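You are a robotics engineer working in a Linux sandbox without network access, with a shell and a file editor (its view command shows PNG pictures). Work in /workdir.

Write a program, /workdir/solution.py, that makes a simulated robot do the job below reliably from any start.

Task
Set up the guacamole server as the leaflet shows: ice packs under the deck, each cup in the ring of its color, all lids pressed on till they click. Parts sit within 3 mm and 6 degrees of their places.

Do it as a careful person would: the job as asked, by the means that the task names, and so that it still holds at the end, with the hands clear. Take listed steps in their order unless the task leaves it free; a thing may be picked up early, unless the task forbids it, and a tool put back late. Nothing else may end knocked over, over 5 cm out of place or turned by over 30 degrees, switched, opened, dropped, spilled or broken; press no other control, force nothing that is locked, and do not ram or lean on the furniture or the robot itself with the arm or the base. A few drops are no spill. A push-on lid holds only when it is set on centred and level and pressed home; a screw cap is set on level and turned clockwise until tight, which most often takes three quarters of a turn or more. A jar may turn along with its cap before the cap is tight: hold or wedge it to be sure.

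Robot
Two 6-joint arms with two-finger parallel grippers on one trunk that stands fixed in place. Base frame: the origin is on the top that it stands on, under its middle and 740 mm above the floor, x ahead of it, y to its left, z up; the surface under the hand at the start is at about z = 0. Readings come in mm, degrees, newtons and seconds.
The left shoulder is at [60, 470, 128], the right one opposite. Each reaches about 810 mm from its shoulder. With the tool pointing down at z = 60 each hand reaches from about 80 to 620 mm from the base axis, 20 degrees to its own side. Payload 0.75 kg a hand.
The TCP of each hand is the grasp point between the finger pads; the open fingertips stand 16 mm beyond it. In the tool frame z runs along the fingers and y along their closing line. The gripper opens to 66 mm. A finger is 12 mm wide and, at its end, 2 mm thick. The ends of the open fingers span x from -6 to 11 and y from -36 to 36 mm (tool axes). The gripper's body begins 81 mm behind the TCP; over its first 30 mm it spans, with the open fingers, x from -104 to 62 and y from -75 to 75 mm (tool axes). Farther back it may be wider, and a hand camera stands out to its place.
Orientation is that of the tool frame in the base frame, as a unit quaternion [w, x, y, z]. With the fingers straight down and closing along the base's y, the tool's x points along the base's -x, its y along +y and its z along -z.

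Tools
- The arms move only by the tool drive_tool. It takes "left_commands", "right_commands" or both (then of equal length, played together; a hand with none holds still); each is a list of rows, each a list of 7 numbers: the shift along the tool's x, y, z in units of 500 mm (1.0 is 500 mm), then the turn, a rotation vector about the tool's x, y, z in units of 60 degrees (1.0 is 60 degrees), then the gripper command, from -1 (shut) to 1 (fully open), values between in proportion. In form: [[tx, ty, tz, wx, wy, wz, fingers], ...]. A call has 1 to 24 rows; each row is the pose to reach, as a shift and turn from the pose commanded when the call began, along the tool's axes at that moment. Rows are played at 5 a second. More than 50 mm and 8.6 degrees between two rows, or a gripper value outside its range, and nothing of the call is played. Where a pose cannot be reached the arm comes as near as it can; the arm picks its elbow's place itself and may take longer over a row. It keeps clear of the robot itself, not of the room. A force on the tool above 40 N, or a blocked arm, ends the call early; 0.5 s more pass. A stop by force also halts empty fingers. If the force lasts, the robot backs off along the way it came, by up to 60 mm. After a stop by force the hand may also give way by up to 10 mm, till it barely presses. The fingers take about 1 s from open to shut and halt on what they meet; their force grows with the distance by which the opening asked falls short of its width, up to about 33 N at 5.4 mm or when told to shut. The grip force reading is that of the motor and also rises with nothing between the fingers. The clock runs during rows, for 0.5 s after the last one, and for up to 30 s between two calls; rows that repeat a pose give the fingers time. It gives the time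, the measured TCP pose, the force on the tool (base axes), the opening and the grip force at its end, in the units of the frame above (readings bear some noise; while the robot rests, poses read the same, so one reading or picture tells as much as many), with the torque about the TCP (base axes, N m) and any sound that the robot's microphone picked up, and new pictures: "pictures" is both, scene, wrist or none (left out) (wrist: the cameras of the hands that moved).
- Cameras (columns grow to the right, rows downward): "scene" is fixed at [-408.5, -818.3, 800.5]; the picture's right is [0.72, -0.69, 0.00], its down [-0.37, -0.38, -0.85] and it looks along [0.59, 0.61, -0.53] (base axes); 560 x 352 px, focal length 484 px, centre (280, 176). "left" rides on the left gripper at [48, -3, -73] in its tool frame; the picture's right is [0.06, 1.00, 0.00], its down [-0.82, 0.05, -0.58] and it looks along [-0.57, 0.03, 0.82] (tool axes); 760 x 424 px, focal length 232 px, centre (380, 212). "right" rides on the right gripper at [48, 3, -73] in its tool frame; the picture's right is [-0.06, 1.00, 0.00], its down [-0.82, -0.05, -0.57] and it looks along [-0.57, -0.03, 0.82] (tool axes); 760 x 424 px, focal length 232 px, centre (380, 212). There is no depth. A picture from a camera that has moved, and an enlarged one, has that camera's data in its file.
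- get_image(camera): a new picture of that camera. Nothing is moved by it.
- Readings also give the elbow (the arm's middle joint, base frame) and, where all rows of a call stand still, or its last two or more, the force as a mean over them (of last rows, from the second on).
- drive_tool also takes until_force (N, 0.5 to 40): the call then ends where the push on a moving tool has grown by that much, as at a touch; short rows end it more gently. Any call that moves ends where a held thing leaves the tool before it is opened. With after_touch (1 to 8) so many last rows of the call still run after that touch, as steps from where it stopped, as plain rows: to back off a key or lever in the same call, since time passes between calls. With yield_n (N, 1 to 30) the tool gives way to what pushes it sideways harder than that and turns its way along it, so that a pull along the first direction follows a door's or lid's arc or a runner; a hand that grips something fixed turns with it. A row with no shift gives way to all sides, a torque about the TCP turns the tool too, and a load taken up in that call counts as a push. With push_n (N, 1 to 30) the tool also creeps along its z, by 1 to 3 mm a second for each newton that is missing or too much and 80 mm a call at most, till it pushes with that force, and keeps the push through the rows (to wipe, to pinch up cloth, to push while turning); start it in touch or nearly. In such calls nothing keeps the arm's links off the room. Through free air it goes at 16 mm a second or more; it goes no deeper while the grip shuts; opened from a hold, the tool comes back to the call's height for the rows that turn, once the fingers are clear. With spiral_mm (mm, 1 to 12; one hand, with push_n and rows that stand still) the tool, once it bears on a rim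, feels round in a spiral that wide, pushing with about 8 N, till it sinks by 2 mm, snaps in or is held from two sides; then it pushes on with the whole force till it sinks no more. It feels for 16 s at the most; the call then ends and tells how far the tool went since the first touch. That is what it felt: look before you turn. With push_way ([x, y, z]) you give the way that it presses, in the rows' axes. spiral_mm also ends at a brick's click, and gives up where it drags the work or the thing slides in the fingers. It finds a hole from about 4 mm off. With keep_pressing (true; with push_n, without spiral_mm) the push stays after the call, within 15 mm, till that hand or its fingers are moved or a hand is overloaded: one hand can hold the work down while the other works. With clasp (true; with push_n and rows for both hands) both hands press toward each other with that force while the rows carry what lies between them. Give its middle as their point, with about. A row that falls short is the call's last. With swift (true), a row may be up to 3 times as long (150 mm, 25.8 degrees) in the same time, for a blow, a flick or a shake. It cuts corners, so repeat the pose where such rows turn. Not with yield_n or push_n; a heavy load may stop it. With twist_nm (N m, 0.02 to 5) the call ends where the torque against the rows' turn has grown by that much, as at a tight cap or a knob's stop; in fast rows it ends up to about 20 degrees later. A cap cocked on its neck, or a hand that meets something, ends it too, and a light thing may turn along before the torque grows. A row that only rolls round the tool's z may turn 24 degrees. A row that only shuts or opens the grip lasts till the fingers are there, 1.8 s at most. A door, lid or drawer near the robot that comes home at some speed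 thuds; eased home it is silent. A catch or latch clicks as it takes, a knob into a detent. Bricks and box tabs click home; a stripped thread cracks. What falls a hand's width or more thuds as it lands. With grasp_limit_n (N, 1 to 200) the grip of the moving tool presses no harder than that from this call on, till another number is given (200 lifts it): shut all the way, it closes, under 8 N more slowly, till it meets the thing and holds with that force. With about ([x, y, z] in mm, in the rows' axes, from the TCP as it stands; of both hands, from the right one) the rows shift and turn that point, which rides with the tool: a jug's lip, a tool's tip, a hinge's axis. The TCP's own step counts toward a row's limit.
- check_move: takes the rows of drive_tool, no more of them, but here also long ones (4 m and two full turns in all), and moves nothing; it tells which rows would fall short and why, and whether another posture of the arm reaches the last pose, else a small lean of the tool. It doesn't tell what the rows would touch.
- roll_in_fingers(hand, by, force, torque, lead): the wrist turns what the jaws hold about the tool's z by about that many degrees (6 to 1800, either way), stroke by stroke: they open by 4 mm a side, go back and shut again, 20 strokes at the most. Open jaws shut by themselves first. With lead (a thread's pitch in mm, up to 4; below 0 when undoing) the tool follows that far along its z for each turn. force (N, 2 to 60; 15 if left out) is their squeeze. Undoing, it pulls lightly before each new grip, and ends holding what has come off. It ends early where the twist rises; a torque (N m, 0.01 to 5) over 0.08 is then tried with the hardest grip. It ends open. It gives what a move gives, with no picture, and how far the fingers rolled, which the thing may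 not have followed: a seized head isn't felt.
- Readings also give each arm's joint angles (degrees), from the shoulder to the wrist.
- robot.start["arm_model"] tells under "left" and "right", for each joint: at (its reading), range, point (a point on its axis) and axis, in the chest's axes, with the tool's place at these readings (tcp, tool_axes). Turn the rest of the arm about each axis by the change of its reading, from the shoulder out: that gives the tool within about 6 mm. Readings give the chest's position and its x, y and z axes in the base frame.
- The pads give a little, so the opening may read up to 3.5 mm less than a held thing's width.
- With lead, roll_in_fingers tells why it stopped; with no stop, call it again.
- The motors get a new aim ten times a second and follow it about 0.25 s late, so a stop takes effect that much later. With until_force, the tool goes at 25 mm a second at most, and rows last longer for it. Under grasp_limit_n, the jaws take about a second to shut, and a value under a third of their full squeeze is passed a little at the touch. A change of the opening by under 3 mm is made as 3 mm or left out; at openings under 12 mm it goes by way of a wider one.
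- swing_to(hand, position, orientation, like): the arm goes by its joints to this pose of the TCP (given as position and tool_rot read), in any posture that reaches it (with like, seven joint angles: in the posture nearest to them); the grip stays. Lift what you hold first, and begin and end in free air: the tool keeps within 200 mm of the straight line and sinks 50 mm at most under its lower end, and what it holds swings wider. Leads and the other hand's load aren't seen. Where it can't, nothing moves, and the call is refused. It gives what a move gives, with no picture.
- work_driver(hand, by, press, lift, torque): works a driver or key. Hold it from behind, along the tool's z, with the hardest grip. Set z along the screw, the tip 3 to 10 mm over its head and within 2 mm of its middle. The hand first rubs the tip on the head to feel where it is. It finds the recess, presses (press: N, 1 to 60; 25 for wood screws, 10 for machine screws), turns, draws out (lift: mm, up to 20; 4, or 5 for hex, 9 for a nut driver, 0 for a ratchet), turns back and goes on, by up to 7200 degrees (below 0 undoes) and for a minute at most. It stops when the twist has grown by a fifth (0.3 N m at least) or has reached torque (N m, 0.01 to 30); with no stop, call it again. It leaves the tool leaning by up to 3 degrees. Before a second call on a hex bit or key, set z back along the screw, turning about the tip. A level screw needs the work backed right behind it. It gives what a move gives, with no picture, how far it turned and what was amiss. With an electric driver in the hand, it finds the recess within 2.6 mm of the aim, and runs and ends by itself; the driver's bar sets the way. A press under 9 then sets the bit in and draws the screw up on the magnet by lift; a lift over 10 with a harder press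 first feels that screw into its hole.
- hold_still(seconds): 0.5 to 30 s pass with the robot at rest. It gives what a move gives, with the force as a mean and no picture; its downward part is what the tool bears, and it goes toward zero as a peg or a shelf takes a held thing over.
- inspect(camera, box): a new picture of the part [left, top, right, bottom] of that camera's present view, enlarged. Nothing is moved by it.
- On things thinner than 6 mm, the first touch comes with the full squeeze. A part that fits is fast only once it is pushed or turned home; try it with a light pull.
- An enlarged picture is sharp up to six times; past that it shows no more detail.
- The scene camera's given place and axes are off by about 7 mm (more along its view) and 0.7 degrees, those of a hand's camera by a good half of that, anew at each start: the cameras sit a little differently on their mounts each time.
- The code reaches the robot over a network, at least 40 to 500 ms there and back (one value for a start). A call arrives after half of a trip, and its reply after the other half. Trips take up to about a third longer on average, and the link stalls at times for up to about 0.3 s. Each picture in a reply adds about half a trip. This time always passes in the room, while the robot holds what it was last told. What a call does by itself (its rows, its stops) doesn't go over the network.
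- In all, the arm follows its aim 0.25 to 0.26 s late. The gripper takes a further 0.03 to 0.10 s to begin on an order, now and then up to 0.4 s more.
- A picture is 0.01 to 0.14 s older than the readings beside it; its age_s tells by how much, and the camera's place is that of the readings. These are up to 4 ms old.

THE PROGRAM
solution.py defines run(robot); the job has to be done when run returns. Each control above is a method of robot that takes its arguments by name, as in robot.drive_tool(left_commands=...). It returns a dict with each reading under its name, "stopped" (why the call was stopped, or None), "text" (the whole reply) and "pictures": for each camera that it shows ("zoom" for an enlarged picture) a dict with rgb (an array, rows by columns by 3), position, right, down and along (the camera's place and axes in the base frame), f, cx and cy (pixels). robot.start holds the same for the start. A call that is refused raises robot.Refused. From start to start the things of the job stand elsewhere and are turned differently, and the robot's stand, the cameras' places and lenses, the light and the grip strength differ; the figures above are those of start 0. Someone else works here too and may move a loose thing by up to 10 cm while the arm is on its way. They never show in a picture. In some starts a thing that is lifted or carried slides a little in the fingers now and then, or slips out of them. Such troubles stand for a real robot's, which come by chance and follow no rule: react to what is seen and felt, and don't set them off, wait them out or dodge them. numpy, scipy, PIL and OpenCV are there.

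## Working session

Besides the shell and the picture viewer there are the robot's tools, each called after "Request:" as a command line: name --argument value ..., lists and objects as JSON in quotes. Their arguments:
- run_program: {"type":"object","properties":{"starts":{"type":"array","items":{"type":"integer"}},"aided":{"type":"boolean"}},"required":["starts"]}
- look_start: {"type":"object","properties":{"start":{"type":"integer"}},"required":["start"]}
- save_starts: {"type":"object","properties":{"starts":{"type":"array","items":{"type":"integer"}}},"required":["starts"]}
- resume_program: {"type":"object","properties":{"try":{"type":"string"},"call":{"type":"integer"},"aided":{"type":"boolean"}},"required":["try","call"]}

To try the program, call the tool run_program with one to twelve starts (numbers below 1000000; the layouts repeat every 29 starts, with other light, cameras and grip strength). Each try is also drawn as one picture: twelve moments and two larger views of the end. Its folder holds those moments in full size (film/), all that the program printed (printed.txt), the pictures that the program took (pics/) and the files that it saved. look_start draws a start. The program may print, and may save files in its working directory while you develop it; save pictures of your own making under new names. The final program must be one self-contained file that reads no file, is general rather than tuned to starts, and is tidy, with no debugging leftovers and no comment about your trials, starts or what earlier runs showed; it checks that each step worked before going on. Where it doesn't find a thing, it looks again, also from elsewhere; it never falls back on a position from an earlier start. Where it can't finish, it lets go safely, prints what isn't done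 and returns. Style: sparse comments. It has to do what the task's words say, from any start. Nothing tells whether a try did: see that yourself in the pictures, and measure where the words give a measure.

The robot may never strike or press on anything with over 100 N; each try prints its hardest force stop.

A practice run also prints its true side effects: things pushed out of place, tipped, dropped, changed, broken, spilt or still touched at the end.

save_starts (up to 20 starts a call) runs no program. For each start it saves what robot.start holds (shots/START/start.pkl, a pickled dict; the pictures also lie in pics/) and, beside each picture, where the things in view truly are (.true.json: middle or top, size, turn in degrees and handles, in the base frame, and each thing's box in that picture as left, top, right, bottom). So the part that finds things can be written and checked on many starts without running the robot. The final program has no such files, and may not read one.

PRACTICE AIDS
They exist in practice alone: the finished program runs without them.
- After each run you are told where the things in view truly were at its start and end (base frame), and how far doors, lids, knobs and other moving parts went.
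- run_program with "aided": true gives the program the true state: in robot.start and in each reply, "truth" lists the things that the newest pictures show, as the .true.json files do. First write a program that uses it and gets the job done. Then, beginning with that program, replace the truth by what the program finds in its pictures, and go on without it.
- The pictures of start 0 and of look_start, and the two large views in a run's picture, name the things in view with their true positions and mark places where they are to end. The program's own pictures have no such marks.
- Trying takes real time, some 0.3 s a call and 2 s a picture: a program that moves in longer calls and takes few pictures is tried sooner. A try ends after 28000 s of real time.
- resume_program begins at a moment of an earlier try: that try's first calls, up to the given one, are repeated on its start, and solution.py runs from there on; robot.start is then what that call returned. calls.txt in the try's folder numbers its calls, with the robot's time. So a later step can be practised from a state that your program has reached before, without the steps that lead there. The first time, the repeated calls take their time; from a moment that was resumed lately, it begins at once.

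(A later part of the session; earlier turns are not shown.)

Request:
run_program --starts '[1013,1014,1015,1016,1017,1018]'

```text
start 1013: the program ran to its end; ended at 701 s after 440 calls; force stops 0; side effects: none; picture: runs/069_start1013/film.png
truly, at the start (base frame, mm): ice tub middle [188.0, 16.0, 25.0], turned -5.0 degrees; ice pack middle [356.0, 287.0, 10.0], turned 63.0 degrees; ice pack middle [398.0, 57.0, 10.0], turned 28.0 degrees; cup deck middle [121.0, 253.0, 18.0], turned -152.0 degrees; green cup middle [257.0, -130.0, 23.0], turned -101.0 degrees; red cup middle [335.0, -442.0, 23.0], turned 117.0 degrees; purple cup middle [450.0, -344.0, 23.0], turned 66.0 degrees; yellow cup middle [425.0, -232.0, 23.0], turned -123.0 degrees; white cup middle [325.0, -254.0, 23.0], turned -48.0 degrees; cup lid middle [103.0, -125.0, 11.0], turned -3.0 degrees; cup lid middle [-16.0, -263.0, 11.0], turned 95.0 degrees; cup lid middle [559.0, -440.0, 11.0], turned 146.0 degrees; cup lid middle [402.0, -82.0, 11.0], turned 26.0 degrees; tall glass middle [377.0, -548.0, 45.0], turned -90.0 degrees; pit collar middle [292.0, -543.0, 12.0], turned -90.0 degrees; guacamole server leaflet middle [583.0, -70.0, 133.0], turned -90.0 degrees
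truly, at the end (base frame, mm): ice tub middle [188.0, 16.0, 25.0], turned -5.0 degrees; ice pack middle [134.0, 20.0, 16.0], turned -4.0 degrees; ice pack middle [244.0, 11.0, 16.0], turned -4.0 degrees; cup deck middle [189.0, 16.0, 61.0], turned 175.0 degrees; green cup middle [185.0, -30.0, 51.0], turned -27.0 degrees; red cup middle [257.0, -36.0, 51.0], turned 142.0 degrees; purple cup middle [113.0, -25.0, 51.0], turned 92.0 degrees; yellow cup middle [263.0, 43.0, 51.0], turned -113.0 degrees; white cup middle [119.0, 55.0, 51.0], turned -37.0 degrees; cup lid middle [119.0, 55.0, 78.0], turned -22.0 degrees; cup lid middle [113.0, -25.0, 78.0], turned 75.0 degrees; cup lid middle [185.0, -30.0, 78.0], turned -82.0 degrees; cup lid middle [257.0, -36.0, 78.0], turned -158.0 degrees; cup lid middle [263.0, 43.0, 78.0], turned 82.0 degrees; tall glass middle [377.0, -548.0, 45.0], turned -90.0 degrees; pit collar middle [292.0, -543.0, 12.0], turned -90.0 degrees
The server is set up.

start 1014: the program ran to its end; ended at 802 s after 444 calls; force stops 0; side effects: none; picture: runs/069_start1014/film.png
truly, at the start (base frame, mm): ice tub middle [257.0, -70.0, 25.0], turned -90.0 degrees; ice pack middle [486.0, 205.0, 10.0], turned 8.0 degrees; ice pack middle [418.0, 14.0, 10.0], turned 6.0 degrees; cup deck middle [184.0, 265.0, 18.0], turned 48.0 degrees; green cup middle [110.0, -165.0, 23.0], turned 112.0 degrees; red cup middle [54.0, -310.0, 23.0], turned 78.0 degrees; purple cup middle [336.0, -323.0, 23.0], turned -69.0 degrees; yellow cup middle [402.0, -212.0, 23.0], turned -66.0 degrees; white cup middle [223.0, -327.0, 23.0], turned -82.0 degrees; cup lid middle [512.0, -413.0, 11.0], turned 122.0 degrees; cup lid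 middle [213.0, -240.0, 11.0], turned -82.0 degrees; cup lid middle [265.0, -458.0, 11.0], turned 89.0 degrees; cup lid middle [396.0, -447.0, 11.0], turned 47.0 degrees; cup lid middle [416.0, -115.0, 11.0], turned 87.0 degrees; tall glass middle [377.0, -548.0, 45.0], turned -90.0 degrees; pit collar middle [292.0, -543.0, 12.0], turned -90.0 degrees
truly, at the end (base frame, mm): ice tub middle [257.0, -70.0, 25.0], turned -90.0 degrees; ice pack middle [257.0, -15.0, 16.0], turned -90.0 degrees; ice pack middle [258.0, -124.0, 16.0], turned 91.0 degrees; cup deck middle [257.0, -70.0, 61.0], turned -90.0 degrees; green cup middle [302.0, -71.0, 51.0], turned 102.0 degrees; red cup middle [302.0, 2.0, 51.0], turned 48.0 degrees; purple cup middle [302.0, -142.0, 51.0], turned -55.0 degrees; yellow cup middle [223.0, 1.0, 51.0], turned -51.0 degrees; white cup middle [223.0, -142.0, 51.0], turned -83.0 degrees; cup lid middle [302.0, -142.0, 78.0], turned -103.0 degrees; cup lid middle [302.0, 2.0, 78.0], turned -83.0 degrees; cup lid middle [223.0, -142.0, 78.0], turned 73.0 degrees; cup lid middle [302.0, -71.0, 78.0], turned 76.0 degrees; cup lid middle [223.0, 1.0, 78.0], turned 116.0 degrees; tall glass middle [377.0, -548.0, 45.0], turned -90.0 degrees; pit collar middle [292.0, -543.0, 12.0], turned -90.0 degrees
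The server is set up.

start 1015: the program ran to its end; ended at 882 s after 490 calls; force stops 0; side effects: none; picture: runs/069_start1015/film.png
truly, at the start (base frame, mm): ice tub middle [211.0, 104.0, 25.0], turned 10.0 degrees; ice pack middle [496.0, 426.0, 10.0], turned -174.0 degrees; ice pack middle [470.0, 132.0, 10.0], turned -26.0 degrees; cup deck middle [271.0, 387.0, 18.0], turned -123.0 degrees; green cup middle [39.0, -86.0, 23.0], turned 91.0 degrees; red cup middle [335.0, -294.0, 23.0], turned -95.0 degrees; purple cup middle [590.0, -239.0, 23.0], turned -177.0 degrees; yellow cup middle [451.0, -87.0, 23.0], turned 11.0 degrees; white cup middle [353.0, -71.0, 23.0], turned -131.0 degrees; cup lid middle [240.0, -62.0, 11.0], turned 161.0 degrees; cup lid middle [402.0, -181.0, 11.0], turned -161.0 degrees; cup lid middle [232.0, -290.0, 11.0], turned -116.0 degrees; cup lid middle [504.0, -255.0, 11.0], turned -89.0 degrees; cup lid middle [464.0, 5.0, 11.0], turned -97.0 degrees; guacamole server leaflet middle [641.0, 68.0, 133.0], turned -92.0 degrees; pit collar middle [342.0, -393.0, 12.0], turned -90.0 degrees
truly, at the end (base frame, mm): ice tub middle [211.0, 104.0, 25.0], turned 10.0 degrees; cup deck middle [211.0, 103.0, 61.0], turned -170.0 degrees; green cup middle [218.0, 57.0, 51.0], turned -34.0 degrees; red cup middle [289.0, 69.0, 51.0], turned 23.0 degrees; purple cup middle [148.0, 45.0, 51.0], turned -60.0 degrees; yellow cup middle [275.0, 149.0, 51.0], turned 38.0 degrees; white cup middle [134.0, 122.0, 51.0], turned -156.0 degrees; cup lid middle [275.0, 149.0, 78.0], turned -174.0 degrees; cup lid middle [289.0, 69.0, 78.0], turned -136.0 degrees; cup lid middle [218.0, 57.0, 78.0], turned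 -121.0 degrees; cup lid middle [148.0, 45.0, 78.0], turned -33.0 degrees; cup lid middle [134.0, 122.0, 78.0], turned -57.0 degrees; tall glass middle [342.0, -480.0, 45.0], turned -90.0 degrees; pit collar middle [254.0, -480.0, 12.0], turned -90.0 degrees; tall glass middle [427.0, -480.0, 45.0], turned -90.0 degrees; pit collar middle [254.0, -393.0, 12.0], turned -90.0 degrees
Trying again: the left hand was stopped: stopped in row 7 (left hand): the held thing left the tool; the commanded pose is now the measured one
The server is set up.

start 1016: the program ran to its end; ended at 773 s after 474 calls; force stops 0; side effects: none; picture: runs/069_start1016/film.png
truly, at the start (base frame, mm): ice tub middle [310.0, 39.0, 25.0], turned -89.0 degrees; ice pack middle [508.0, 390.0, 10.0], turned 146.0 degrees; ice pack middle [454.0, 216.0, 10.0], turned -3.0 degrees; cup deck middle [257.0, 319.0, 18.0], turned 130.0 degrees; green cup middle [465.0, 78.0, 23.0], turned -112.0 degrees; red cup middle [469.0, -149.0, 23.0], turned -3.0 degrees; purple cup middle [335.0, -283.0, 23.0], turned -99.0 degrees; yellow cup middle [299.0, -158.0, 23.0], turned 25.0 degrees; white cup middle [185.0, -234.0, 23.0], turned -13.0 degrees; cup lid middle [127.0, -73.0, 11.0], turned -78.0 degrees; cup lid middle [523.0, -385.0, 11.0], turned 38.0 degrees; cup lid middle [64.0, -209.0, 11.0], turned 49.0 degrees; cup lid middle [479.0, -20.0, 11.0], turned -80.0 degrees; cup lid middle [488.0, -252.0, 11.0], turned -48.0 degrees; pit collar middle [342.0, -443.0, 12.0], turned -90.0 degrees; pit collar middle [254.0, -443.0, 12.0], turned -90.0 degrees
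truly, at the end (base frame, mm): ice tub middle [310.0, 39.0, 25.0], turned -89.0 degrees; cup deck middle [310.0, 39.0, 61.0], turned -89.0 degrees; green cup middle [356.0, 40.0, 51.0], turned -126.0 degrees; red cup middle [354.0, 113.0, 51.0], turned 26.0 degrees; purple cup middle [357.0, -32.0, 51.0], turned -87.0 degrees; yellow cup middle [276.0, 111.0, 51.0], turned 28.0 degrees; white cup middle [277.0, -33.0, 51.0], turned -30.0 degrees; cup lid middle [276.0, 111.0, 78.0], turned -63.0 degrees; cup lid middle [277.0, -33.0, 78.0], turned 83.0 degrees; cup lid middle [357.0, -32.0, 78.0], turned 20.0 degrees; cup lid middle [354.0, 113.0, 78.0], turned -63.0 degrees; cup lid middle [356.0, 40.0, 78.0], turned -18.0 degrees; tall glass middle [342.0, -530.0, 45.0], turned -90.0 degrees; pit collar middle [254.0, -443.0, 12.0], turned -90.0 degrees; pit collar middle [342.0, -443.0, 12.0], turned -90.0 degrees; pit collar middle [254.0, -530.0, 12.0], turned -90.0 degrees
Trying again: the left hand was stopped: stopped in row 7 (left hand): the held thing left the tool; the commanded pose is now the measured one
The server is set up.

start 1017: the program ran to its end; ended at 768 s after 474 calls; force stops 0; side effects: none; picture: runs/069_start1017/film.png
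truly, at the start (base frame, mm): ice tub middle [316.0, 89.0, 25.0], turned -86.0 degrees; ice pack middle [454.0, 384.0, 10.0], turned -13.0 degrees; ice pack middle [463.0, 205.0, 10.0], turned 0.0 degrees; cup deck middle [258.0, 377.0, 18.0], turned 64.0 degrees; green cup middle [271.0, -106.0, 23.0], turned 90.0 degrees; red cup middle [353.0, -256.0, 23.0], turned -92.0 degrees; purple cup middle [483.0, -123.0, 23.0], turned -76.0 degrees; yellow cup middle [147.0, -76.0, 23.0], turned 112.0 degrees; white cup middle [375.0, -98.0, 23.0], turned -173.0 degrees; cup lid middle [152.0, 37.0, 11.0], turned -64.0 degrees; cup lid middle [160.0, -183.0, 11.0], turned 169.0 degrees; cup lid middle [91.0, -286.0, 11.0], turned 97.0 degrees; cup lid middle [618.0, -160.0, 11.0], turned -21.0 degrees; cup lid middle [460.0, 55.0, 11.0], turned 91.0 degrees; guacamole server leaflet middle [628.0, 150.0, 133.0], turned -85.0 degrees; pit collar middle [254.0, -393.0, 12.0], turned -90.0 degrees
truly, at the end (base frame, mm): ice tub middle [316.0, 89.0, 25.0], turned -86.0 degrees; cup deck middle [315.0, 89.0, 61.0], turned -87.0 degrees; green cup middle [360.0, 93.0, 51.0], turned 107.0 degrees; red cup middle [357.0, 164.0, 51.0], turned 30.0 degrees; purple cup middle [366.0, 19.0, 51.0], turned -58.0 degrees; yellow cup middle [278.0, 159.0, 51.0], turned 145.0 degrees; white cup middle [287.0, 15.0, 51.0], turned -170.0 degrees; cup lid middle [278.0, 159.0, 78.0], turned -47.0 degrees; cup lid middle [360.0, 93.0, 78.0], turned -173.0 degrees; cup lid middle [287.0, 15.0, 78.0], turned 86.0 degrees; cup lid middle [366.0, 19.0, 78.0], turned 13.0 degrees; cup lid middle [357.0, 164.0, 78.0], turned 79.0 degrees; tall glass middle [342.0, -480.0, 45.0], turned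 -90.0 degrees; pit collar middle [254.0, -480.0, 12.0], turned -90.0 degrees; tall glass middle [427.0, -480.0, 45.0], turned -90.0 degrees; pit collar middle [254.0, -393.0, 12.0], turned -90.0 degrees
The server is set up.

start 1018: the program ran to its end; ended at 842 s after 477 calls; force stops 0; side effects: none; picture: runs/069_start1018/film.png
truly, at the start (base frame, mm): ice tub middle [307.0, -20.0, 25.0], turned -90.0 degrees; ice pack middle [490.0, 252.0, 10.0], turned -117.0 degrees; ice pack middle [460.0, 34.0, 10.0], turned 165.0 degrees; cup deck middle [193.0, 263.0, 18.0], turned -115.0 degrees; green cup middle [364.0, -340.0, 23.0], turned 13.0 degrees; red cup middle [257.0, -371.0, 23.0], turned 4.0 degrees; purple cup middle [446.0, -193.0, 23.0], turned -127.0 degrees; yellow cup middle [571.0, -309.0, 23.0], turned -15.0 degrees; white cup middle [162.0, -156.0, 23.0], turned -53.0 degrees; cup lid middle [117.0, 26.0, 11.0], turned 109.0 degrees; cup lid middle [194.0, -253.0, 11.0], turned -90.0 degrees; cup lid middle [97.0, -286.0, 11.0], turned 10.0 degrees; cup lid middle [472.0, -353.0, 11.0], turned -133.0 degrees; cup lid middle [313.0, -234.0, 11.0], turned -2.0 degrees; guacamole server leaflet middle [623.0, -37.0, 133.0], turned -89.0 degrees; pit collar middle [254.0, -493.0, 12.0], turned -90.0 degrees
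truly, at the end (base frame, mm): ice tub middle [307.0, -20.0, 25.0], turned -90.0 degrees; cup deck middle [307.0, -20.0, 61.0], turned -90.0 degrees; green cup middle [354.0, -20.0, 51.0], turned 44.0 degrees; red cup middle [354.0, 51.0, 51.0], turned 50.0 degrees; purple cup middle [353.0, -93.0, 51.0], turned -111.0 degrees; yellow cup middle [274.0, 51.0, 51.0], turned -43.0 degrees; white cup middle [274.0, -93.0, 51.0], turned -20.0 degrees; cup lid middle [354.0, 51.0, 78.0], turned 79.0 degrees; cup lid middle [354.0, -20.0, 78.0], turned -89.0 degrees; cup lid middle [274.0, -93.0, 78.0], turned -3.0 degrees; cup lid middle [353.0, -93.0, 78.0], turned -88.0 degrees; cup lid middle [274.0, 51.0, 78.0], turned 13.0 degrees; tall glass middle [342.0, -580.0, 45.0], turned -90.0 degrees; pit collar middle [342.0, -493.0, 12.0], turned -90.0 degrees; pit collar middle [254.0, -493.0, 12.0], turned -90.0 degrees; tall glass middle [427.0, -498.0, 45.0], turned -90.0 degrees
Trying again: the right hand was stopped: stopped in row 8 (right hand): the held thing left the tool; the commanded pose is now the measured one
The server is set up.
```

```bash
cd /workdir && diff solution.py tmp/final_b.py && echo same && wc -l solution.py && ls runs | tail -8
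```

```text
same
1508 solution.py
067_start1009
068_start1009
069_start1013
069_start1014
069_start1015
069_start1016
069_start1017
069_start1018
```

Request:
run_program --starts '[1019,1020,1021,1022,1023,1024]'

```text
start 1019: the program ran to its end; ended at 808 s after 469 calls; force stops 0; side effects: none; picture: runs/070_start1019/film.png
truly, at the start (base frame, mm): ice tub middle [307.0, 30.0, 25.0], turned -90.0 degrees; ice pack middle [510.0, 400.0, 10.0], turned -177.0 degrees; ice pack middle [452.0, 188.0, 10.0], turned 0.0 degrees; cup deck middle [250.0, 340.0, 18.0], turned 74.0 degrees; green cup middle [134.0, 31.0, 23.0], turned 112.0 degrees; red cup middle [333.0, -346.0, 23.0], turned 30.0 degrees; purple cup middle [164.0, -175.0, 23.0], turned -155.0 degrees; yellow cup middle [441.0, -120.0, 23.0], turned -96.0 degrees; white cup middle [327.0, -255.0, 23.0], turned -70.0 degrees; cup lid middle [278.0, -146.0, 11.0], turned -73.0 degrees; cup lid middle [122.0, -295.0, 11.0], turned 164.0 degrees; cup lid middle [544.0, -264.0, 11.0], turned -87.0 degrees; cup lid middle [447.0, -250.0, 11.0], turned -41.0 degrees; cup lid middle [455.0, 7.0, 11.0], turned 122.0 degrees; pit collar middle [342.0, -443.0, 12.0], turned -90.0 degrees; guacamole server leaflet middle [626.0, 9.0, 133.0], turned -92.0 degrees
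truly, at the end (base frame, mm): ice tub middle [307.0, 30.0, 25.0], turned -90.0 degrees; cup deck middle [306.0, 30.0, 61.0], turned -90.0 degrees; green cup middle [352.0, 29.0, 51.0], turned 73.0 degrees; red cup middle [352.0, 102.0, 51.0], turned -159.0 degrees; purple cup middle [352.0, -43.0, 51.0], turned 176.0 degrees; yellow cup middle [273.0, 102.0, 51.0], turned -94.0 degrees; white cup middle [273.0, -43.0, 51.0], turned -54.0 degrees; cup lid middle [273.0, 102.0, 78.0], turned -58.0 degrees; cup lid middle [273.0, -43.0, 78.0], turned 150.0 degrees; cup lid middle [352.0, -43.0, 78.0], turned -132.0 degrees; cup lid middle [352.0, 29.0, 78.0], turned -9.0 degrees; cup lid middle [352.0, 102.0, 78.0], turned 124.0 degrees; tall glass middle [342.0, -530.0, 45.0], turned -90.0 degrees; pit collar middle [342.0, -443.0, 12.0], turned -90.0 degrees; pit collar middle [254.0, -443.0, 12.0], turned -90.0 degrees; tall glass middle [427.0, -448.0, 45.0], turned -90.0 degrees
Trying again: the right hand was stopped: stopped in row 4 (right hand): the held thing left the tool; the commanded pose is now the measured one
The server is set up.

start 1020: the program ran to its end; ended at 1014 s after 473 calls; force stops 0; side effects: none; picture: runs/070_start1020/film.png
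truly, at the start (base frame, mm): ice tub middle [313.0, -19.0, 25.0], turned -91.0 degrees; ice pack middle [433.0, 256.0, 10.0], turned -119.0 degrees; ice pack middle [464.0, 116.0, 10.0], turned 7.0 degrees; cup deck middle [169.0, 265.0, 18.0], turned -157.0 degrees; green cup middle [85.0, -196.0, 23.0], turned -126.0 degrees; red cup middle [148.0, -333.0, 23.0], turned -53.0 degrees; purple cup middle [474.0, -417.0, 23.0], turned -163.0 degrees; yellow cup middle [340.0, -221.0, 23.0], turned -18.0 degrees; white cup middle [424.0, -306.0, 23.0], turned 101.0 degrees; cup lid middle [129.0, -67.0, 11.0], turned -161.0 degrees; cup lid middle [263.0, -335.0, 11.0], turned -118.0 degrees; cup lid middle [455.0, -196.0, 11.0], turned -117.0 degrees; cup lid middle [514.0, -303.0, 11.0], turned 11.0 degrees; cup lid middle [446.0, -45.0, 11.0], turned -90.0 degrees; tall glass middle [427.0, -498.0, 45.0], turned -90.0 degrees; pit collar middle [342.0, -493.0, 12.0], turned -90.0 degrees
truly, at the end (base frame, mm): ice tub middle [302.0, 49.0, 25.0], turned -90.0 degrees; cup deck middle [302.0, 50.0, 61.0], turned -90.0 degrees; green cup middle [348.0, 49.0, 51.0], turned -142.0 degrees; red cup middle [348.0, 121.0, 51.0], turned 97.0 degrees; purple cup middle [348.0, -22.0, 51.0], turned -149.0 degrees; yellow cup middle [269.0, 122.0, 51.0], turned 12.0 degrees; white cup middle [269.0, -22.0, 51.0], turned 131.0 degrees; cup lid middle [269.0, 122.0, 78.0], turned -146.0 degrees; cup lid middle [269.0, -22.0, 78.0], turned -88.0 degrees; cup lid middle [348.0, 49.0, 78.0], turned -88.0 degrees; cup lid middle [348.0, -22.0, 78.0], turned 71.0 degrees; cup lid middle [348.0, 121.0, 78.0], turned 121.0 degrees; pit collar middle [342.0, -493.0, 12.0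], turned -90.0 degrees; tall glass middle [342.0, -580.0, 45.0], turned -90.0 degrees; pit collar middle [254.0, -493.0, 12.0], turned -90.0 degrees; tall glass middle [427.0, -498.0, 45.0], turned -90.0 degrees
The server is set up.

start 1021: the program ran to its end; ended at 863 s after 448 calls; force stops 0; side effects: none; picture: runs/070_start1021/film.png
truly, at the start (base frame, mm): ice tub middle [307.0, -20.0, 25.0], turned -90.0 degrees; ice pack middle [511.0, 305.0, 10.0], turned -62.0 degrees; ice pack middle [443.0, 139.0, 10.0], turned 2.0 degrees; cup deck middle [168.0, 268.0, 18.0], turned -127.0 degrees; green cup middle [149.0, 56.0, 23.0], turned 17.0 degrees; red cup middle [342.0, -391.0, 23.0], turned -175.0 degrees; purple cup middle [154.0, -252.0, 23.0], turned -69.0 degrees; yellow cup middle [51.0, -182.0, 23.0], turned 145.0 degrees; white cup middle [300.0, -280.0, 23.0], turned -150.0 degrees; cup lid middle [467.0, -105.0, 11.0], turned -111.0 degrees; cup lid middle [136.0, -57.0, 11.0], turned 96.0 degrees; cup lid middle [175.0, -366.0, 11.0], turned -118.0 degrees; cup lid middle [430.0, -411.0, 11.0], turned -170.0 degrees; cup lid middle [450.0, -272.0, 11.0], turned -53.0 degrees; guacamole server leaflet middle [633.0, -20.0, 133.0], turned -90.0 degrees; pit collar middle [342.0, -493.0, 12.0], turned -90.0 degrees
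truly, at the end (base frame, mm): ice tub middle [307.0, -20.0, 25.0], turned -90.0 degrees; cup deck middle [308.0, -19.0, 61.0], turned -90.0 degrees; green cup middle [354.0, -19.0, 51.0], turned 33.0 degrees; red cup middle [354.0, 54.0, 51.0], turned -9.0 degrees; purple cup middle [354.0, -91.0, 51.0], turned -84.0 degrees; yellow cup middle [274.0, 53.0, 51.0], turned 116.0 degrees; white cup middle [274.0, -92.0, 51.0], turned -135.0 degrees; cup lid middle [354.0, 54.0, 78.0], turned -96.0 degrees; cup lid middle [274.0, 53.0, 78.0], turned 96.0 degrees; cup lid middle [354.0, -91.0, 78.0], turned -103.0 degrees; cup lid middle [274.0, -92.0, 78.0], turned -170.0 degrees; cup lid middle [354.0, -19.0, 78.0], turned -22.0 degrees; pit collar middle [254.0, -493.0, 12.0], turned -90.0 degrees; tall glass middle [342.0, -580.0, 45.0], turned -90.0 degrees; pit collar middle [342.0, -493.0, 12.0], turned -90.0 degrees; tall glass middle [427.0, -498.0, 45.0], turned -90.0 degrees
The server is set up.

start 1022: the program ran to its end; ended at 1012 s after 561 calls; force stops 0; side effects: none; picture: runs/070_start1022/film.png
truly, at the start (base frame, mm): ice tub middle [301.0, -16.0, 25.0], turned -90.0 degrees; ice pack middle [407.0, 262.0, 10.0], turned -72.0 degrees; ice pack middle [469.0, 38.0, 10.0], turned 4.0 degrees; cup deck middle [198.0, 269.0, 18.0], turned 74.0 degrees; green cup middle [302.0, -183.0, 23.0], turned -6.0 degrees; red cup middle [332.0, -412.0, 23.0], turned 69.0 degrees; purple cup middle [559.0, -287.0, 23.0], turned -15.0 degrees; yellow cup middle [424.0, -193.0, 23.0], turned -25.0 degrees; white cup middle [291.0, -302.0, 23.0], turned -86.0 degrees; cup lid middle [68.0, -147.0, 11.0], turned 81.0 degrees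; cup lid middle [132.0, 49.0, 11.0], turned 57.0 degrees; cup lid middle [198.0, -364.0, 11.0], turned 26.0 degrees; cup lid middle [542.0, -393.0, 11.0], turned -29.0 degrees; cup lid middle [444.0, -83.0, 11.0], turned -90.0 degrees; tall glass middle [427.0, -498.0, 45.0], turned -90.0 degrees; pit collar middle [342.0, -493.0, 12.0], turned -90.0 degrees
truly, at the end (base frame, mm): ice tub middle [301.0, -16.0, 25.0], turned -90.0 degrees; cup deck middle [300.0, -15.0, 61.0], turned -90.0 degrees; green cup middle [345.0, -16.0, 51.0], turned -4.0 degrees; red cup middle [346.0, 57.0, 51.0], turned -127.0 degrees; purple cup middle [345.0, -88.0, 51.0], turned 14.0 degrees; yellow cup middle [267.0, 57.0, 51.0], turned 7.0 degrees; white cup middle [267.0, -89.0, 51.0], turned -56.0 degrees; cup lid middle [345.0, -16.0, 78.0], turned 51.0 degrees; cup lid middle [267.0, 57.0, 78.0], turned 12.0 degrees; cup lid middle [345.0, -88.0, 78.0], turned 39.0 degrees; cup lid middle [267.0, -89.0, 78.0], turned 17.0 degrees; cup lid middle [346.0, 57.0, 78.0], turned -121.0 degrees; pit collar middle [254.0, -493.0, 12.0], turned -90.0 degrees; tall glass middle [342.0, -580.0, 45.0], turned -90.0 degrees; pit collar middle [342.0, -493.0, 12.0], turned -90.0 degrees; tall glass middle [427.0, -498.0, 45.0], turned -90.0 degrees
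Trying again: the deck is not home
The server is set up.

start 1023: the program ran to its end; ended at 848 s after 474 calls; force stops 0; side effects: none; picture: runs/070_start1023/film.png
truly, at the start (base frame, mm): ice tub middle [320.0, 179.0, 25.0], turned -91.0 degrees; ice pack middle [576.0, 466.0, 10.0], turned 162.0 degrees; ice pack middle [431.0, 381.0, 10.0], turned 14.0 degrees; cup deck middle [262.0, 462.0, 18.0], turned 84.0 degrees; green cup middle [366.0, 2.0, 23.0], turned -99.0 degrees; red cup middle [58.0, -111.0, 23.0], turned -52.0 degrees; purple cup middle [478.0, -35.0, 23.0], turned -55.0 degrees; yellow cup middle [476.0, 63.0, 23.0], turned 33.0 degrees; white cup middle [379.0, -199.0, 23.0], turned 76.0 degrees; cup lid middle [277.0, 3.0, 11.0], turned -78.0 degrees; cup lid middle [126.0, 145.0, 11.0], turned -34.0 degrees; cup lid middle [129.0, -255.0, 11.0], turned 71.0 degrees; cup lid middle [511.0, -191.0, 11.0], turned 167.0 degrees; cup lid middle [256.0, -130.0, 11.0], turned 47.0 degrees; pit collar middle [254.0, -293.0, 12.0], turned -90.0 degrees; pit collar middle [342.0, -293.0, 12.0], turned -90.0 degrees
truly, at the end (base frame, mm): ice tub middle [320.0, 179.0, 25.0], turned -91.0 degrees; cup deck middle [319.0, 180.0, 61.0], turned -91.0 degrees; green cup middle [364.0, 180.0, 51.0], turned -101.0 degrees; red cup middle [365.0, 251.0, 51.0], turned -9.0 degrees; purple cup middle [364.0, 107.0, 51.0], turned -55.0 degrees; yellow cup middle [287.0, 253.0, 51.0], turned 18.0 degrees; white cup middle [284.0, 109.0, 51.0], turned -88.0 degrees; cup lid middle [365.0, 251.0, 78.0], turned -50.0 degrees; cup lid middle [287.0, 253.0, 78.0], turned -5.0 degrees; cup lid middle [364.0, 107.0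, 78.0], turned 100.0 degrees; cup lid middle [284.0, 109.0, 78.0], turned -150.0 degrees; cup lid middle [364.0, 180.0, 78.0], turned 76.0 degrees; tall glass middle [342.0, -380.0, 45.0], turned -90.0 degrees; sprouting rack middle [317.0, -570.0, 41.0], turned -90.0 degrees; pit collar middle [254.0, -380.0, 12.0], turned -90.0 degrees; tall glass middle [427.0, -380.0, 45.0], turned -90.0 degrees
The server is set up.

start 1024: the program ran to its end; ended at 881 s after 475 calls; force stops 0; side effects: none; picture: runs/070_start1024/film.png
truly, at the start (base frame, mm): ice tub middle [310.0, 103.0, 25.0], turned -88.0 degrees; ice pack middle [476.0, 454.0, 10.0], turned 83.0 degrees; ice pack middle [120.0, 178.0, 10.0], turned -130.0 degrees; cup deck middle [302.0, 449.0, 18.0], turned 90.0 degrees; green cup middle [345.0, -150.0, 23.0], turned -160.0 degrees; red cup middle [291.0, -264.0, 23.0], turned 145.0 degrees; purple cup middle [169.0, -70.0, 23.0], turned 97.0 degrees; yellow cup middle [339.0, -66.0, 23.0], turned -92.0 degrees; white cup middle [447.0, -214.0, 23.0], turned -74.0 degrees; cup lid middle [145.0, 53.0, 11.0], turned 139.0 degrees; cup lid middle [105.0, -177.0, 11.0], turned 172.0 degrees; cup lid middle [109.0, -286.0, 11.0], turned -41.0 degrees; cup lid middle [545.0, -302.0, 11.0], turned -54.0 degrees; cup lid middle [449.0, -27.0, 11.0], turned -93.0 degrees; guacamole server leaflet middle [638.0, 88.0, 133.0], turned -91.0 degrees; pit collar middle [254.0, -393.0, 12.0], turned -90.0 degrees
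truly, at the end (base frame, mm): ice tub middle [310.0, 103.0, 25.0], turned -88.0 degrees; cup deck middle [309.0, 103.0, 61.0], turned -89.0 degrees; green cup middle [355.0, 104.0, 51.0], turned -159.0 degrees; red cup middle [353.0, 177.0, 51.0], turned -152.0 degrees; purple cup middle [357.0, 33.0, 51.0], turned 115.0 degrees; yellow cup middle [274.0, 174.0, 51.0], turned -89.0 degrees; white cup middle [278.0, 31.0, 51.0], turned -71.0 degrees; cup lid middle [274.0, 174.0, 78.0], turned -175.0 degrees; cup lid middle [355.0, 104.0, 78.0], turned -156.0 degrees; cup lid middle [278.0, 31.0, 78.0], turned -55.0 degrees; cup lid middle [357.0, 33.0, 78.0], turned -23.0 degrees; cup lid middle [353.0, 177.0, 78.0], turned -76.0 degrees; tall glass middle [342.0, -480.0, 45.0], turned -90.0 degrees; pit collar middle [254.0, -480.0, 12.0], turned -90.0 degrees; tall glass middle [427.0, -480.0, 45.0], turned -90.0 degrees; pit collar middle [254.0, -393.0, 12.0], turned -90.0 degrees
The server is set up.
```

```bash
cd /workdir && diff solution.py tmp/final_b.py && echo same; ls runs/070_start1020 runs/070_start1020/film; for s in 1019 1020 1021 1022 1023 1024; do echo "== $s"; cat runs/070_start$s/printed.txt; ls runs/070_start$s/pics/*.png | wc -l; done; head -20 runs/070_start1020/calls.txt; cat tmp/sheet.py
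```

```text
same
runs/070_start1020:
calls.txt
film
film.png
pics
printed.txt
solution.py

runs/070_start1020/film:
00_0s.png
01_37s.png
02_66s.png
03_104s.png
04_183s.png
05_236s.png
06_330s.png
07_413s.png
08_578s.png
09_792s.png
10_879s.png
11_1014s.png
== 1019
Trying again: the right hand was stopped: stopped in row 4 (right hand): the held thing left the tool; the commanded pose is now the measured one
The server is set up.
107
== 1020
The server is set up.
109
== 1021
The server is set up.
101
== 1022
Trying again: the deck is not home
The server is set up.
124
== 1023
The server is set up.
104
== 1024
The server is set up.
104
1 1.1 s swing_to
2 3.3 s drive_tool
3 4.5 s swing_to
4 7.2 s drive_tool
5 8.3 s drive_tool
6 13.0 s drive_tool
7 14.6 s drive_tool
8 15.8 s drive_tool
9 18.8 s drive_tool
10 20.0 s drive_tool
11 23.7 s drive_tool
12 24.9 s drive_tool
13 29.4 s drive_tool
14 31.9 s drive_tool
15 33.1 s drive_tool
16 36.0 s drive_tool
17 37.1 s drive_tool
18 41.8 s drive_tool
19 44.0 s drive_tool
20 45.2 s drive_tool
import sys,glob
from PIL import Image,ImageDraw
run=sys.argv[1];ns=sys.argv[2:]
W,H=506,282
S=Image.new('RGB',(W*3,H*((len(ns)+2)//3)))
for i,n in enumerate(ns):
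    f=[g for g in glob.glob(f'runs/{run}/pics/{int(n):03d}_*.png')][0]
    im=Image.open(f).convert('RGB').resize((W,H));ImageDraw.Draw(im).text((4,4),f.split('/')[-1],fill=(255,255,0))
    S.paste(im,(i%3*W,i//3*H))
S.save('tmp/sheet.png')
```

View /workdir/runs/070_start1020/film.png

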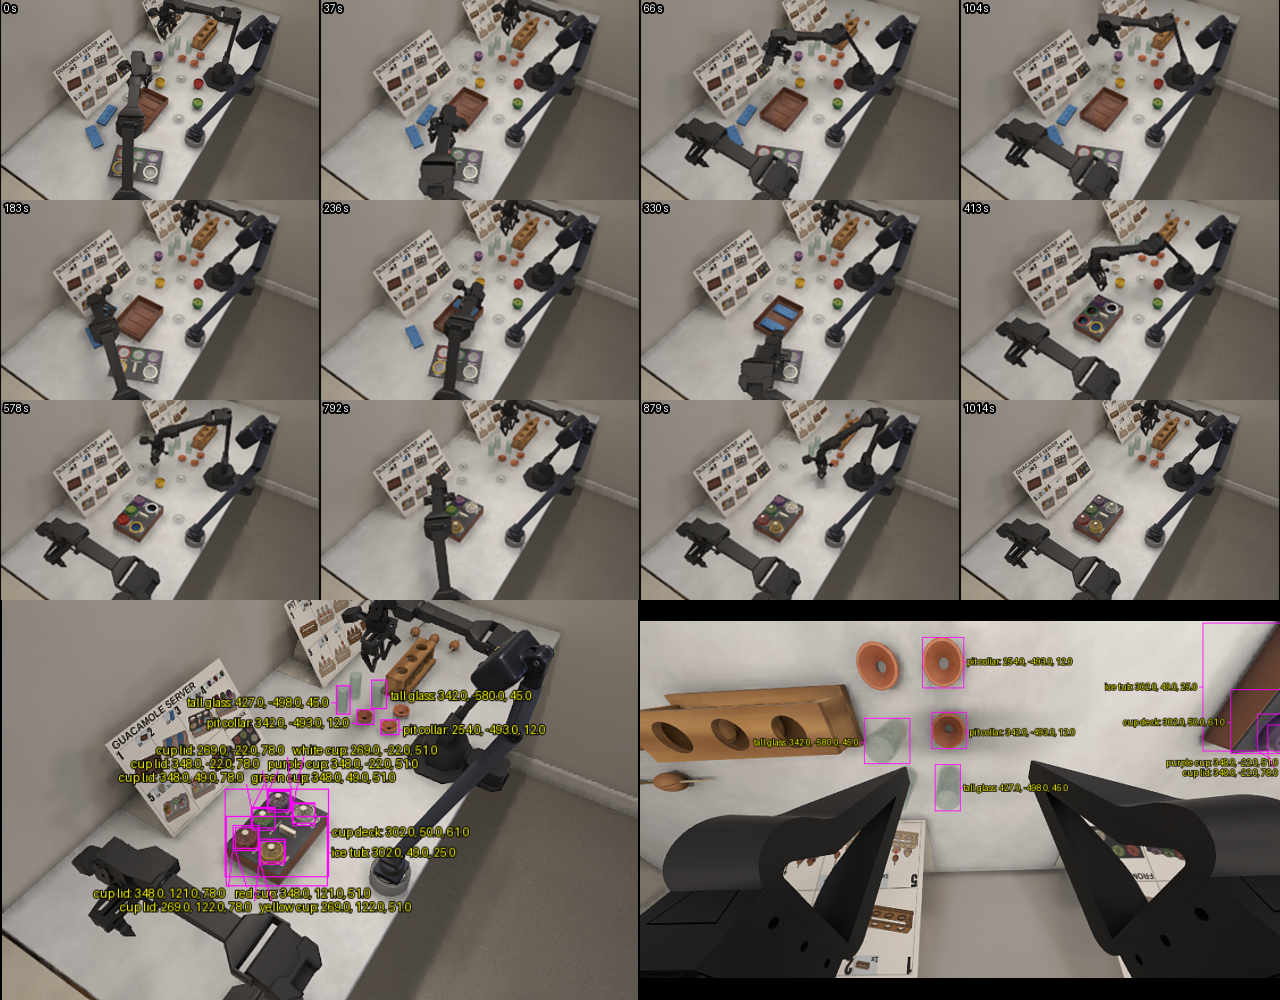

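```bash
cd /workdir && ls runs/070_start1020/pics | head -80 | tr '\n' ' '; echo; cat runs/070_start1020/pics/030_*.json; echo; grep -n swing runs/069_*/calls.txt runs/070_*/calls.txt | grep -v ':[13] ' ; cat runs/069_*/printed.txt; grep -n "^def \|^class \|    def " solution.py
```

```text
000_left.json 000_left.png 000_right.json 000_right.png 000_scene.json 000_scene.png 006_left.json 006_left.png 010_left.json 010_left.png 013_left.json 013_left.png 015_left.json 015_left.png 020_left.json 020_left.png 022_left.json 022_left.png 027_left.json 027_left.png 029_left.json 029_left.png 032_left.json 032_left.png 036_right.json 036_right.png 040_right.json 040_right.png 043_right.json 043_right.png 045_right.json 045_right.png 050_right.json 050_right.png 052_right.json 052_right.png 057_right.json 057_right.png 059_right.json 059_right.png 062_right.json 062_right.png 065_right.json 065_right.png 068_right.json 068_right.png 070_right.json 070_right.png 074_left.json 074_left.png 077_left.json 077_left.png 080_left.json 080_left.png 084_left.json 084_left.png 091_left.json 091_left.png 094_left.json 094_left.png 098_right.json 098_right.png 100_right.json 100_right.png 104_right.json 104_right.png 109_left.json 109_left.png 123_left.json 123_left.png 126_left.json 126_left.png 128_left.json 128_left.png 132_left.json 132_left.png 139_left.json 139_left.png 141_left.json 141_left.png 

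runs/069_start1015/calls.txt:133:133 275.8 s swing_to
runs/069_start1016/calls.txt:102:102 216.8 s swing_to
runs/069_start1018/calls.txt:223:223 425.5 s swing_to
runs/070_start1019/calls.txt:174:174 339.2 s swing_to
The server is set up.
The server is set up.
Trying again: the left hand was stopped: stopped in row 7 (left hand): the held thing left the tool; the commanded pose is now the measured one
The server is set up.
Trying again: the left hand was stopped: stopped in row 7 (left hand): the held thing left the tool; the commanded pose is now the measured one
The server is set up.
The server is set up.
Trying again: the right hand was stopped: stopped in row 8 (right hand): the held thing left the tool; the commanded pose is now the measured one
The server is set up.
18:class Trouble(Exception):
24:def frame(p=(0, 0, 0), R=None):
32:def turn(x=0., y=0., z=0.):
36:def turn_of(T):
42:def flat(x, y, z=0., yaw=0.):
46:def apply(T, points):
50:def nudged(T, step):
54:def offset(A, B):
59:def between(A, B, shift, angle):
66:def raised(T, dz):
70:def bearing(v):
74:def tilt_of(T):
78:def wrap(angle, period=360):
82:def unit(v):
86:def pointing(heading, lean=0.):
104:def forward(q):
112:def joint_rates(q, point):
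117:def backward(T):
128:class Arm:
131:    def __init__(self, robot, hand):
145:    def read(self, reply):
156:    def foot(self, errors):
159:    def pose_at(self, q, errors=None):
163:    def camera_at(self, q, errors=None):
168:    def pose(self):
171:    def joints_for(self, T):
174:    def leeway(self, T):
179:    def aim(self, q, push):
187:    def play(self, aims, **options):
205:    def abort(self, why):
210:    def follow(self, path, pace):
230:    def press(self, forces):
233:    def line_to(self, T, start=None):
237:    def move(self, T, pace):
240:    def within_reach(self, T):
246:    def route(self, T, height, bulge):
255:    def travel(self, poses, pace):
261:    def above(self, T, height):
269:    def lift(self, height):
272:    def way_to(self, T):
275:    def lower(self, T, heights):
292:    def touches(self, T, heights):
300:    def rub_in(self, T, depth):
311:    def relax(self):
316:    def sync(self):
330:    def grip(self, opening, rows=3):
334:    def look(self):
351:def camera_pose(picture):
356:def sample(image, pixels, how=cv2.INTER_LINEAR):
360:def blur(image, sigma):
364:class Shot:
367:    def __init__(self, arm, picture):
378:    def balanced(self):
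384:    def packed_masks(self):
399:    def mask(self, name):
402:    def update(self):
410:    def project(self, points, pose=None):
415:    def shows(self, points):
418:    def across(self, edges):
426:    def misses(self, edges, reach, least=8):
467:def edge_points(points, along, inward, contrast):
472:def line(a, b, inward, count, contrast):
476:def circle(centre, radius, count, contrast):
482:def arc(z, radius, contrast, eye, low=-np.inf, high=np.inf):
490:def flanks(heights, radii, contrast, eye):
499:def knob_outline(z, eye):
505:def box_outline(half, top, rounding, eye, contrast):
517:def placed(T, edges):
524:class Thing:
527:    def __init__(self, kind, pose, colour=None):
532:    def name(self):
536:    def radius(self):
540:    def tipped(self):
544:    def pose(self):
548:    def pose(self, T):
551:    def ride_on(self, base):
556:    def place(self):
559:    def outline(self, eye):
584:    def hull(self, margin=0.):
593:    def gap(self, points):
598:        def block(half_x, half_y, top, middle=0):
615:    def edges_in(self, shot, others=()):
628:def equations(shot, edges, reach, about, least=8):
639:def support(thing, shots, others=()):
658:def fit(thing, shots, spread, others=(), pivot=None, reaches=(9, 7, 5, 4, 3, 2, 2)):
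671:def fit_mount(shot):
694:def adjust(arms, shots, things, measure, loose=30.):
733:def pattern(kind, colour):
755:def ground(region, cell, z=0.):
760:def from_above(shots, colour, points):
771:def spot(kind, colour, shots, region=TABLE, floor=0., least=0.5):
800:def tipped_toward(heading, tilt):
804:def fallen_poses(cup, shots, others):
825:def rough_calibration(arms, shots):
835:    def measure(shot, mark):
863:def fine_calibration(arms, shots, things):
869:class Clutter:
872:    def __init__(self, shots, things):
900:    def gap(self, points):
936:def grasp_on(kind, heading, lean):
943:def turns_of(kind):
947:def lid_of(cup):
951:def least_share(thing, shots):
960:def hand_points(opening):
965:class Job:
966:    def __init__(self, robot):
972:    def clicks(self):
976:    def all_latched(self):
980:    def parts(self, kind, colour=None):
983:    def load_of(self, arm):
986:    def free_arm(self, place):
992:    def crowding(self, points, without=None, room=14):
1000:    def go(self, arm, T):
1007:    def cross(self, arm, T):
1025:    def park(self, arm):
1032:    def view(self, arm, point, height, twist=0, back=0):
1041:    def views_round(self, place):
1047:    def sweep(self, twist=0):
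1057:    def collect(self, shots, least):
1064:    def survey(self):
1088:    def guesses(self, thing, shots):
1102:    def locate(self, thing, shots):
1114:    def still_there(self, thing, shot):
1120:    def follow_up(self, thing, shots):
1135:    def search(self, thing):
1146:    def see_in_hand(self, arm, thing, shot):
1156:    def holds_on(self, arm):
1162:    def effort(self, arm, thing, T):
1172:    def holds(self, thing, poses):
1185:    def free_spots(self, thing, region):
1197:    def plan(self, thing, targets):
1199:        def link(picks, puts):
1218:    def approach(self, thing, targets):
1239:    def pick(self, thing, targets):
1258:    def best_pose(self, arm, thing, poses):
1266:    def release(self, arm, thing, pose):
1273:    def set_down(self, arm, thing, spots):
1281:    def insert(self, arm, thing, T, slack):
1292:    def seat(self, arm, thing, base, seats):
1315:    def click_on(self, arm, lid, clicks, most=31):
1330:    def sits(self, thing, base, seat):
1350:    def back_off(self, arm):
1365:    def recover(self):
1374:    def bring(self, thing, base, seats):
1401:    def install(self, thing, base, seats):
1406:    def nearest_loose(self, kind, place):
1409:    def put_packs(self):
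1416:    def put_deck(self):
1421:    def cups(self):
1424:    def secure(self, cup):
1436:    def put_cups(self):
1440:    def close(self, cup):
1452:    def put_lids(self):
1457:    def has_lid(self, cup):
1461:    def close_again(self, cup, force):
1482:    def review(self):
1492:def run(robot):cat: 'runs/070_start1020/pics/030_*.json': No such file or directory
```

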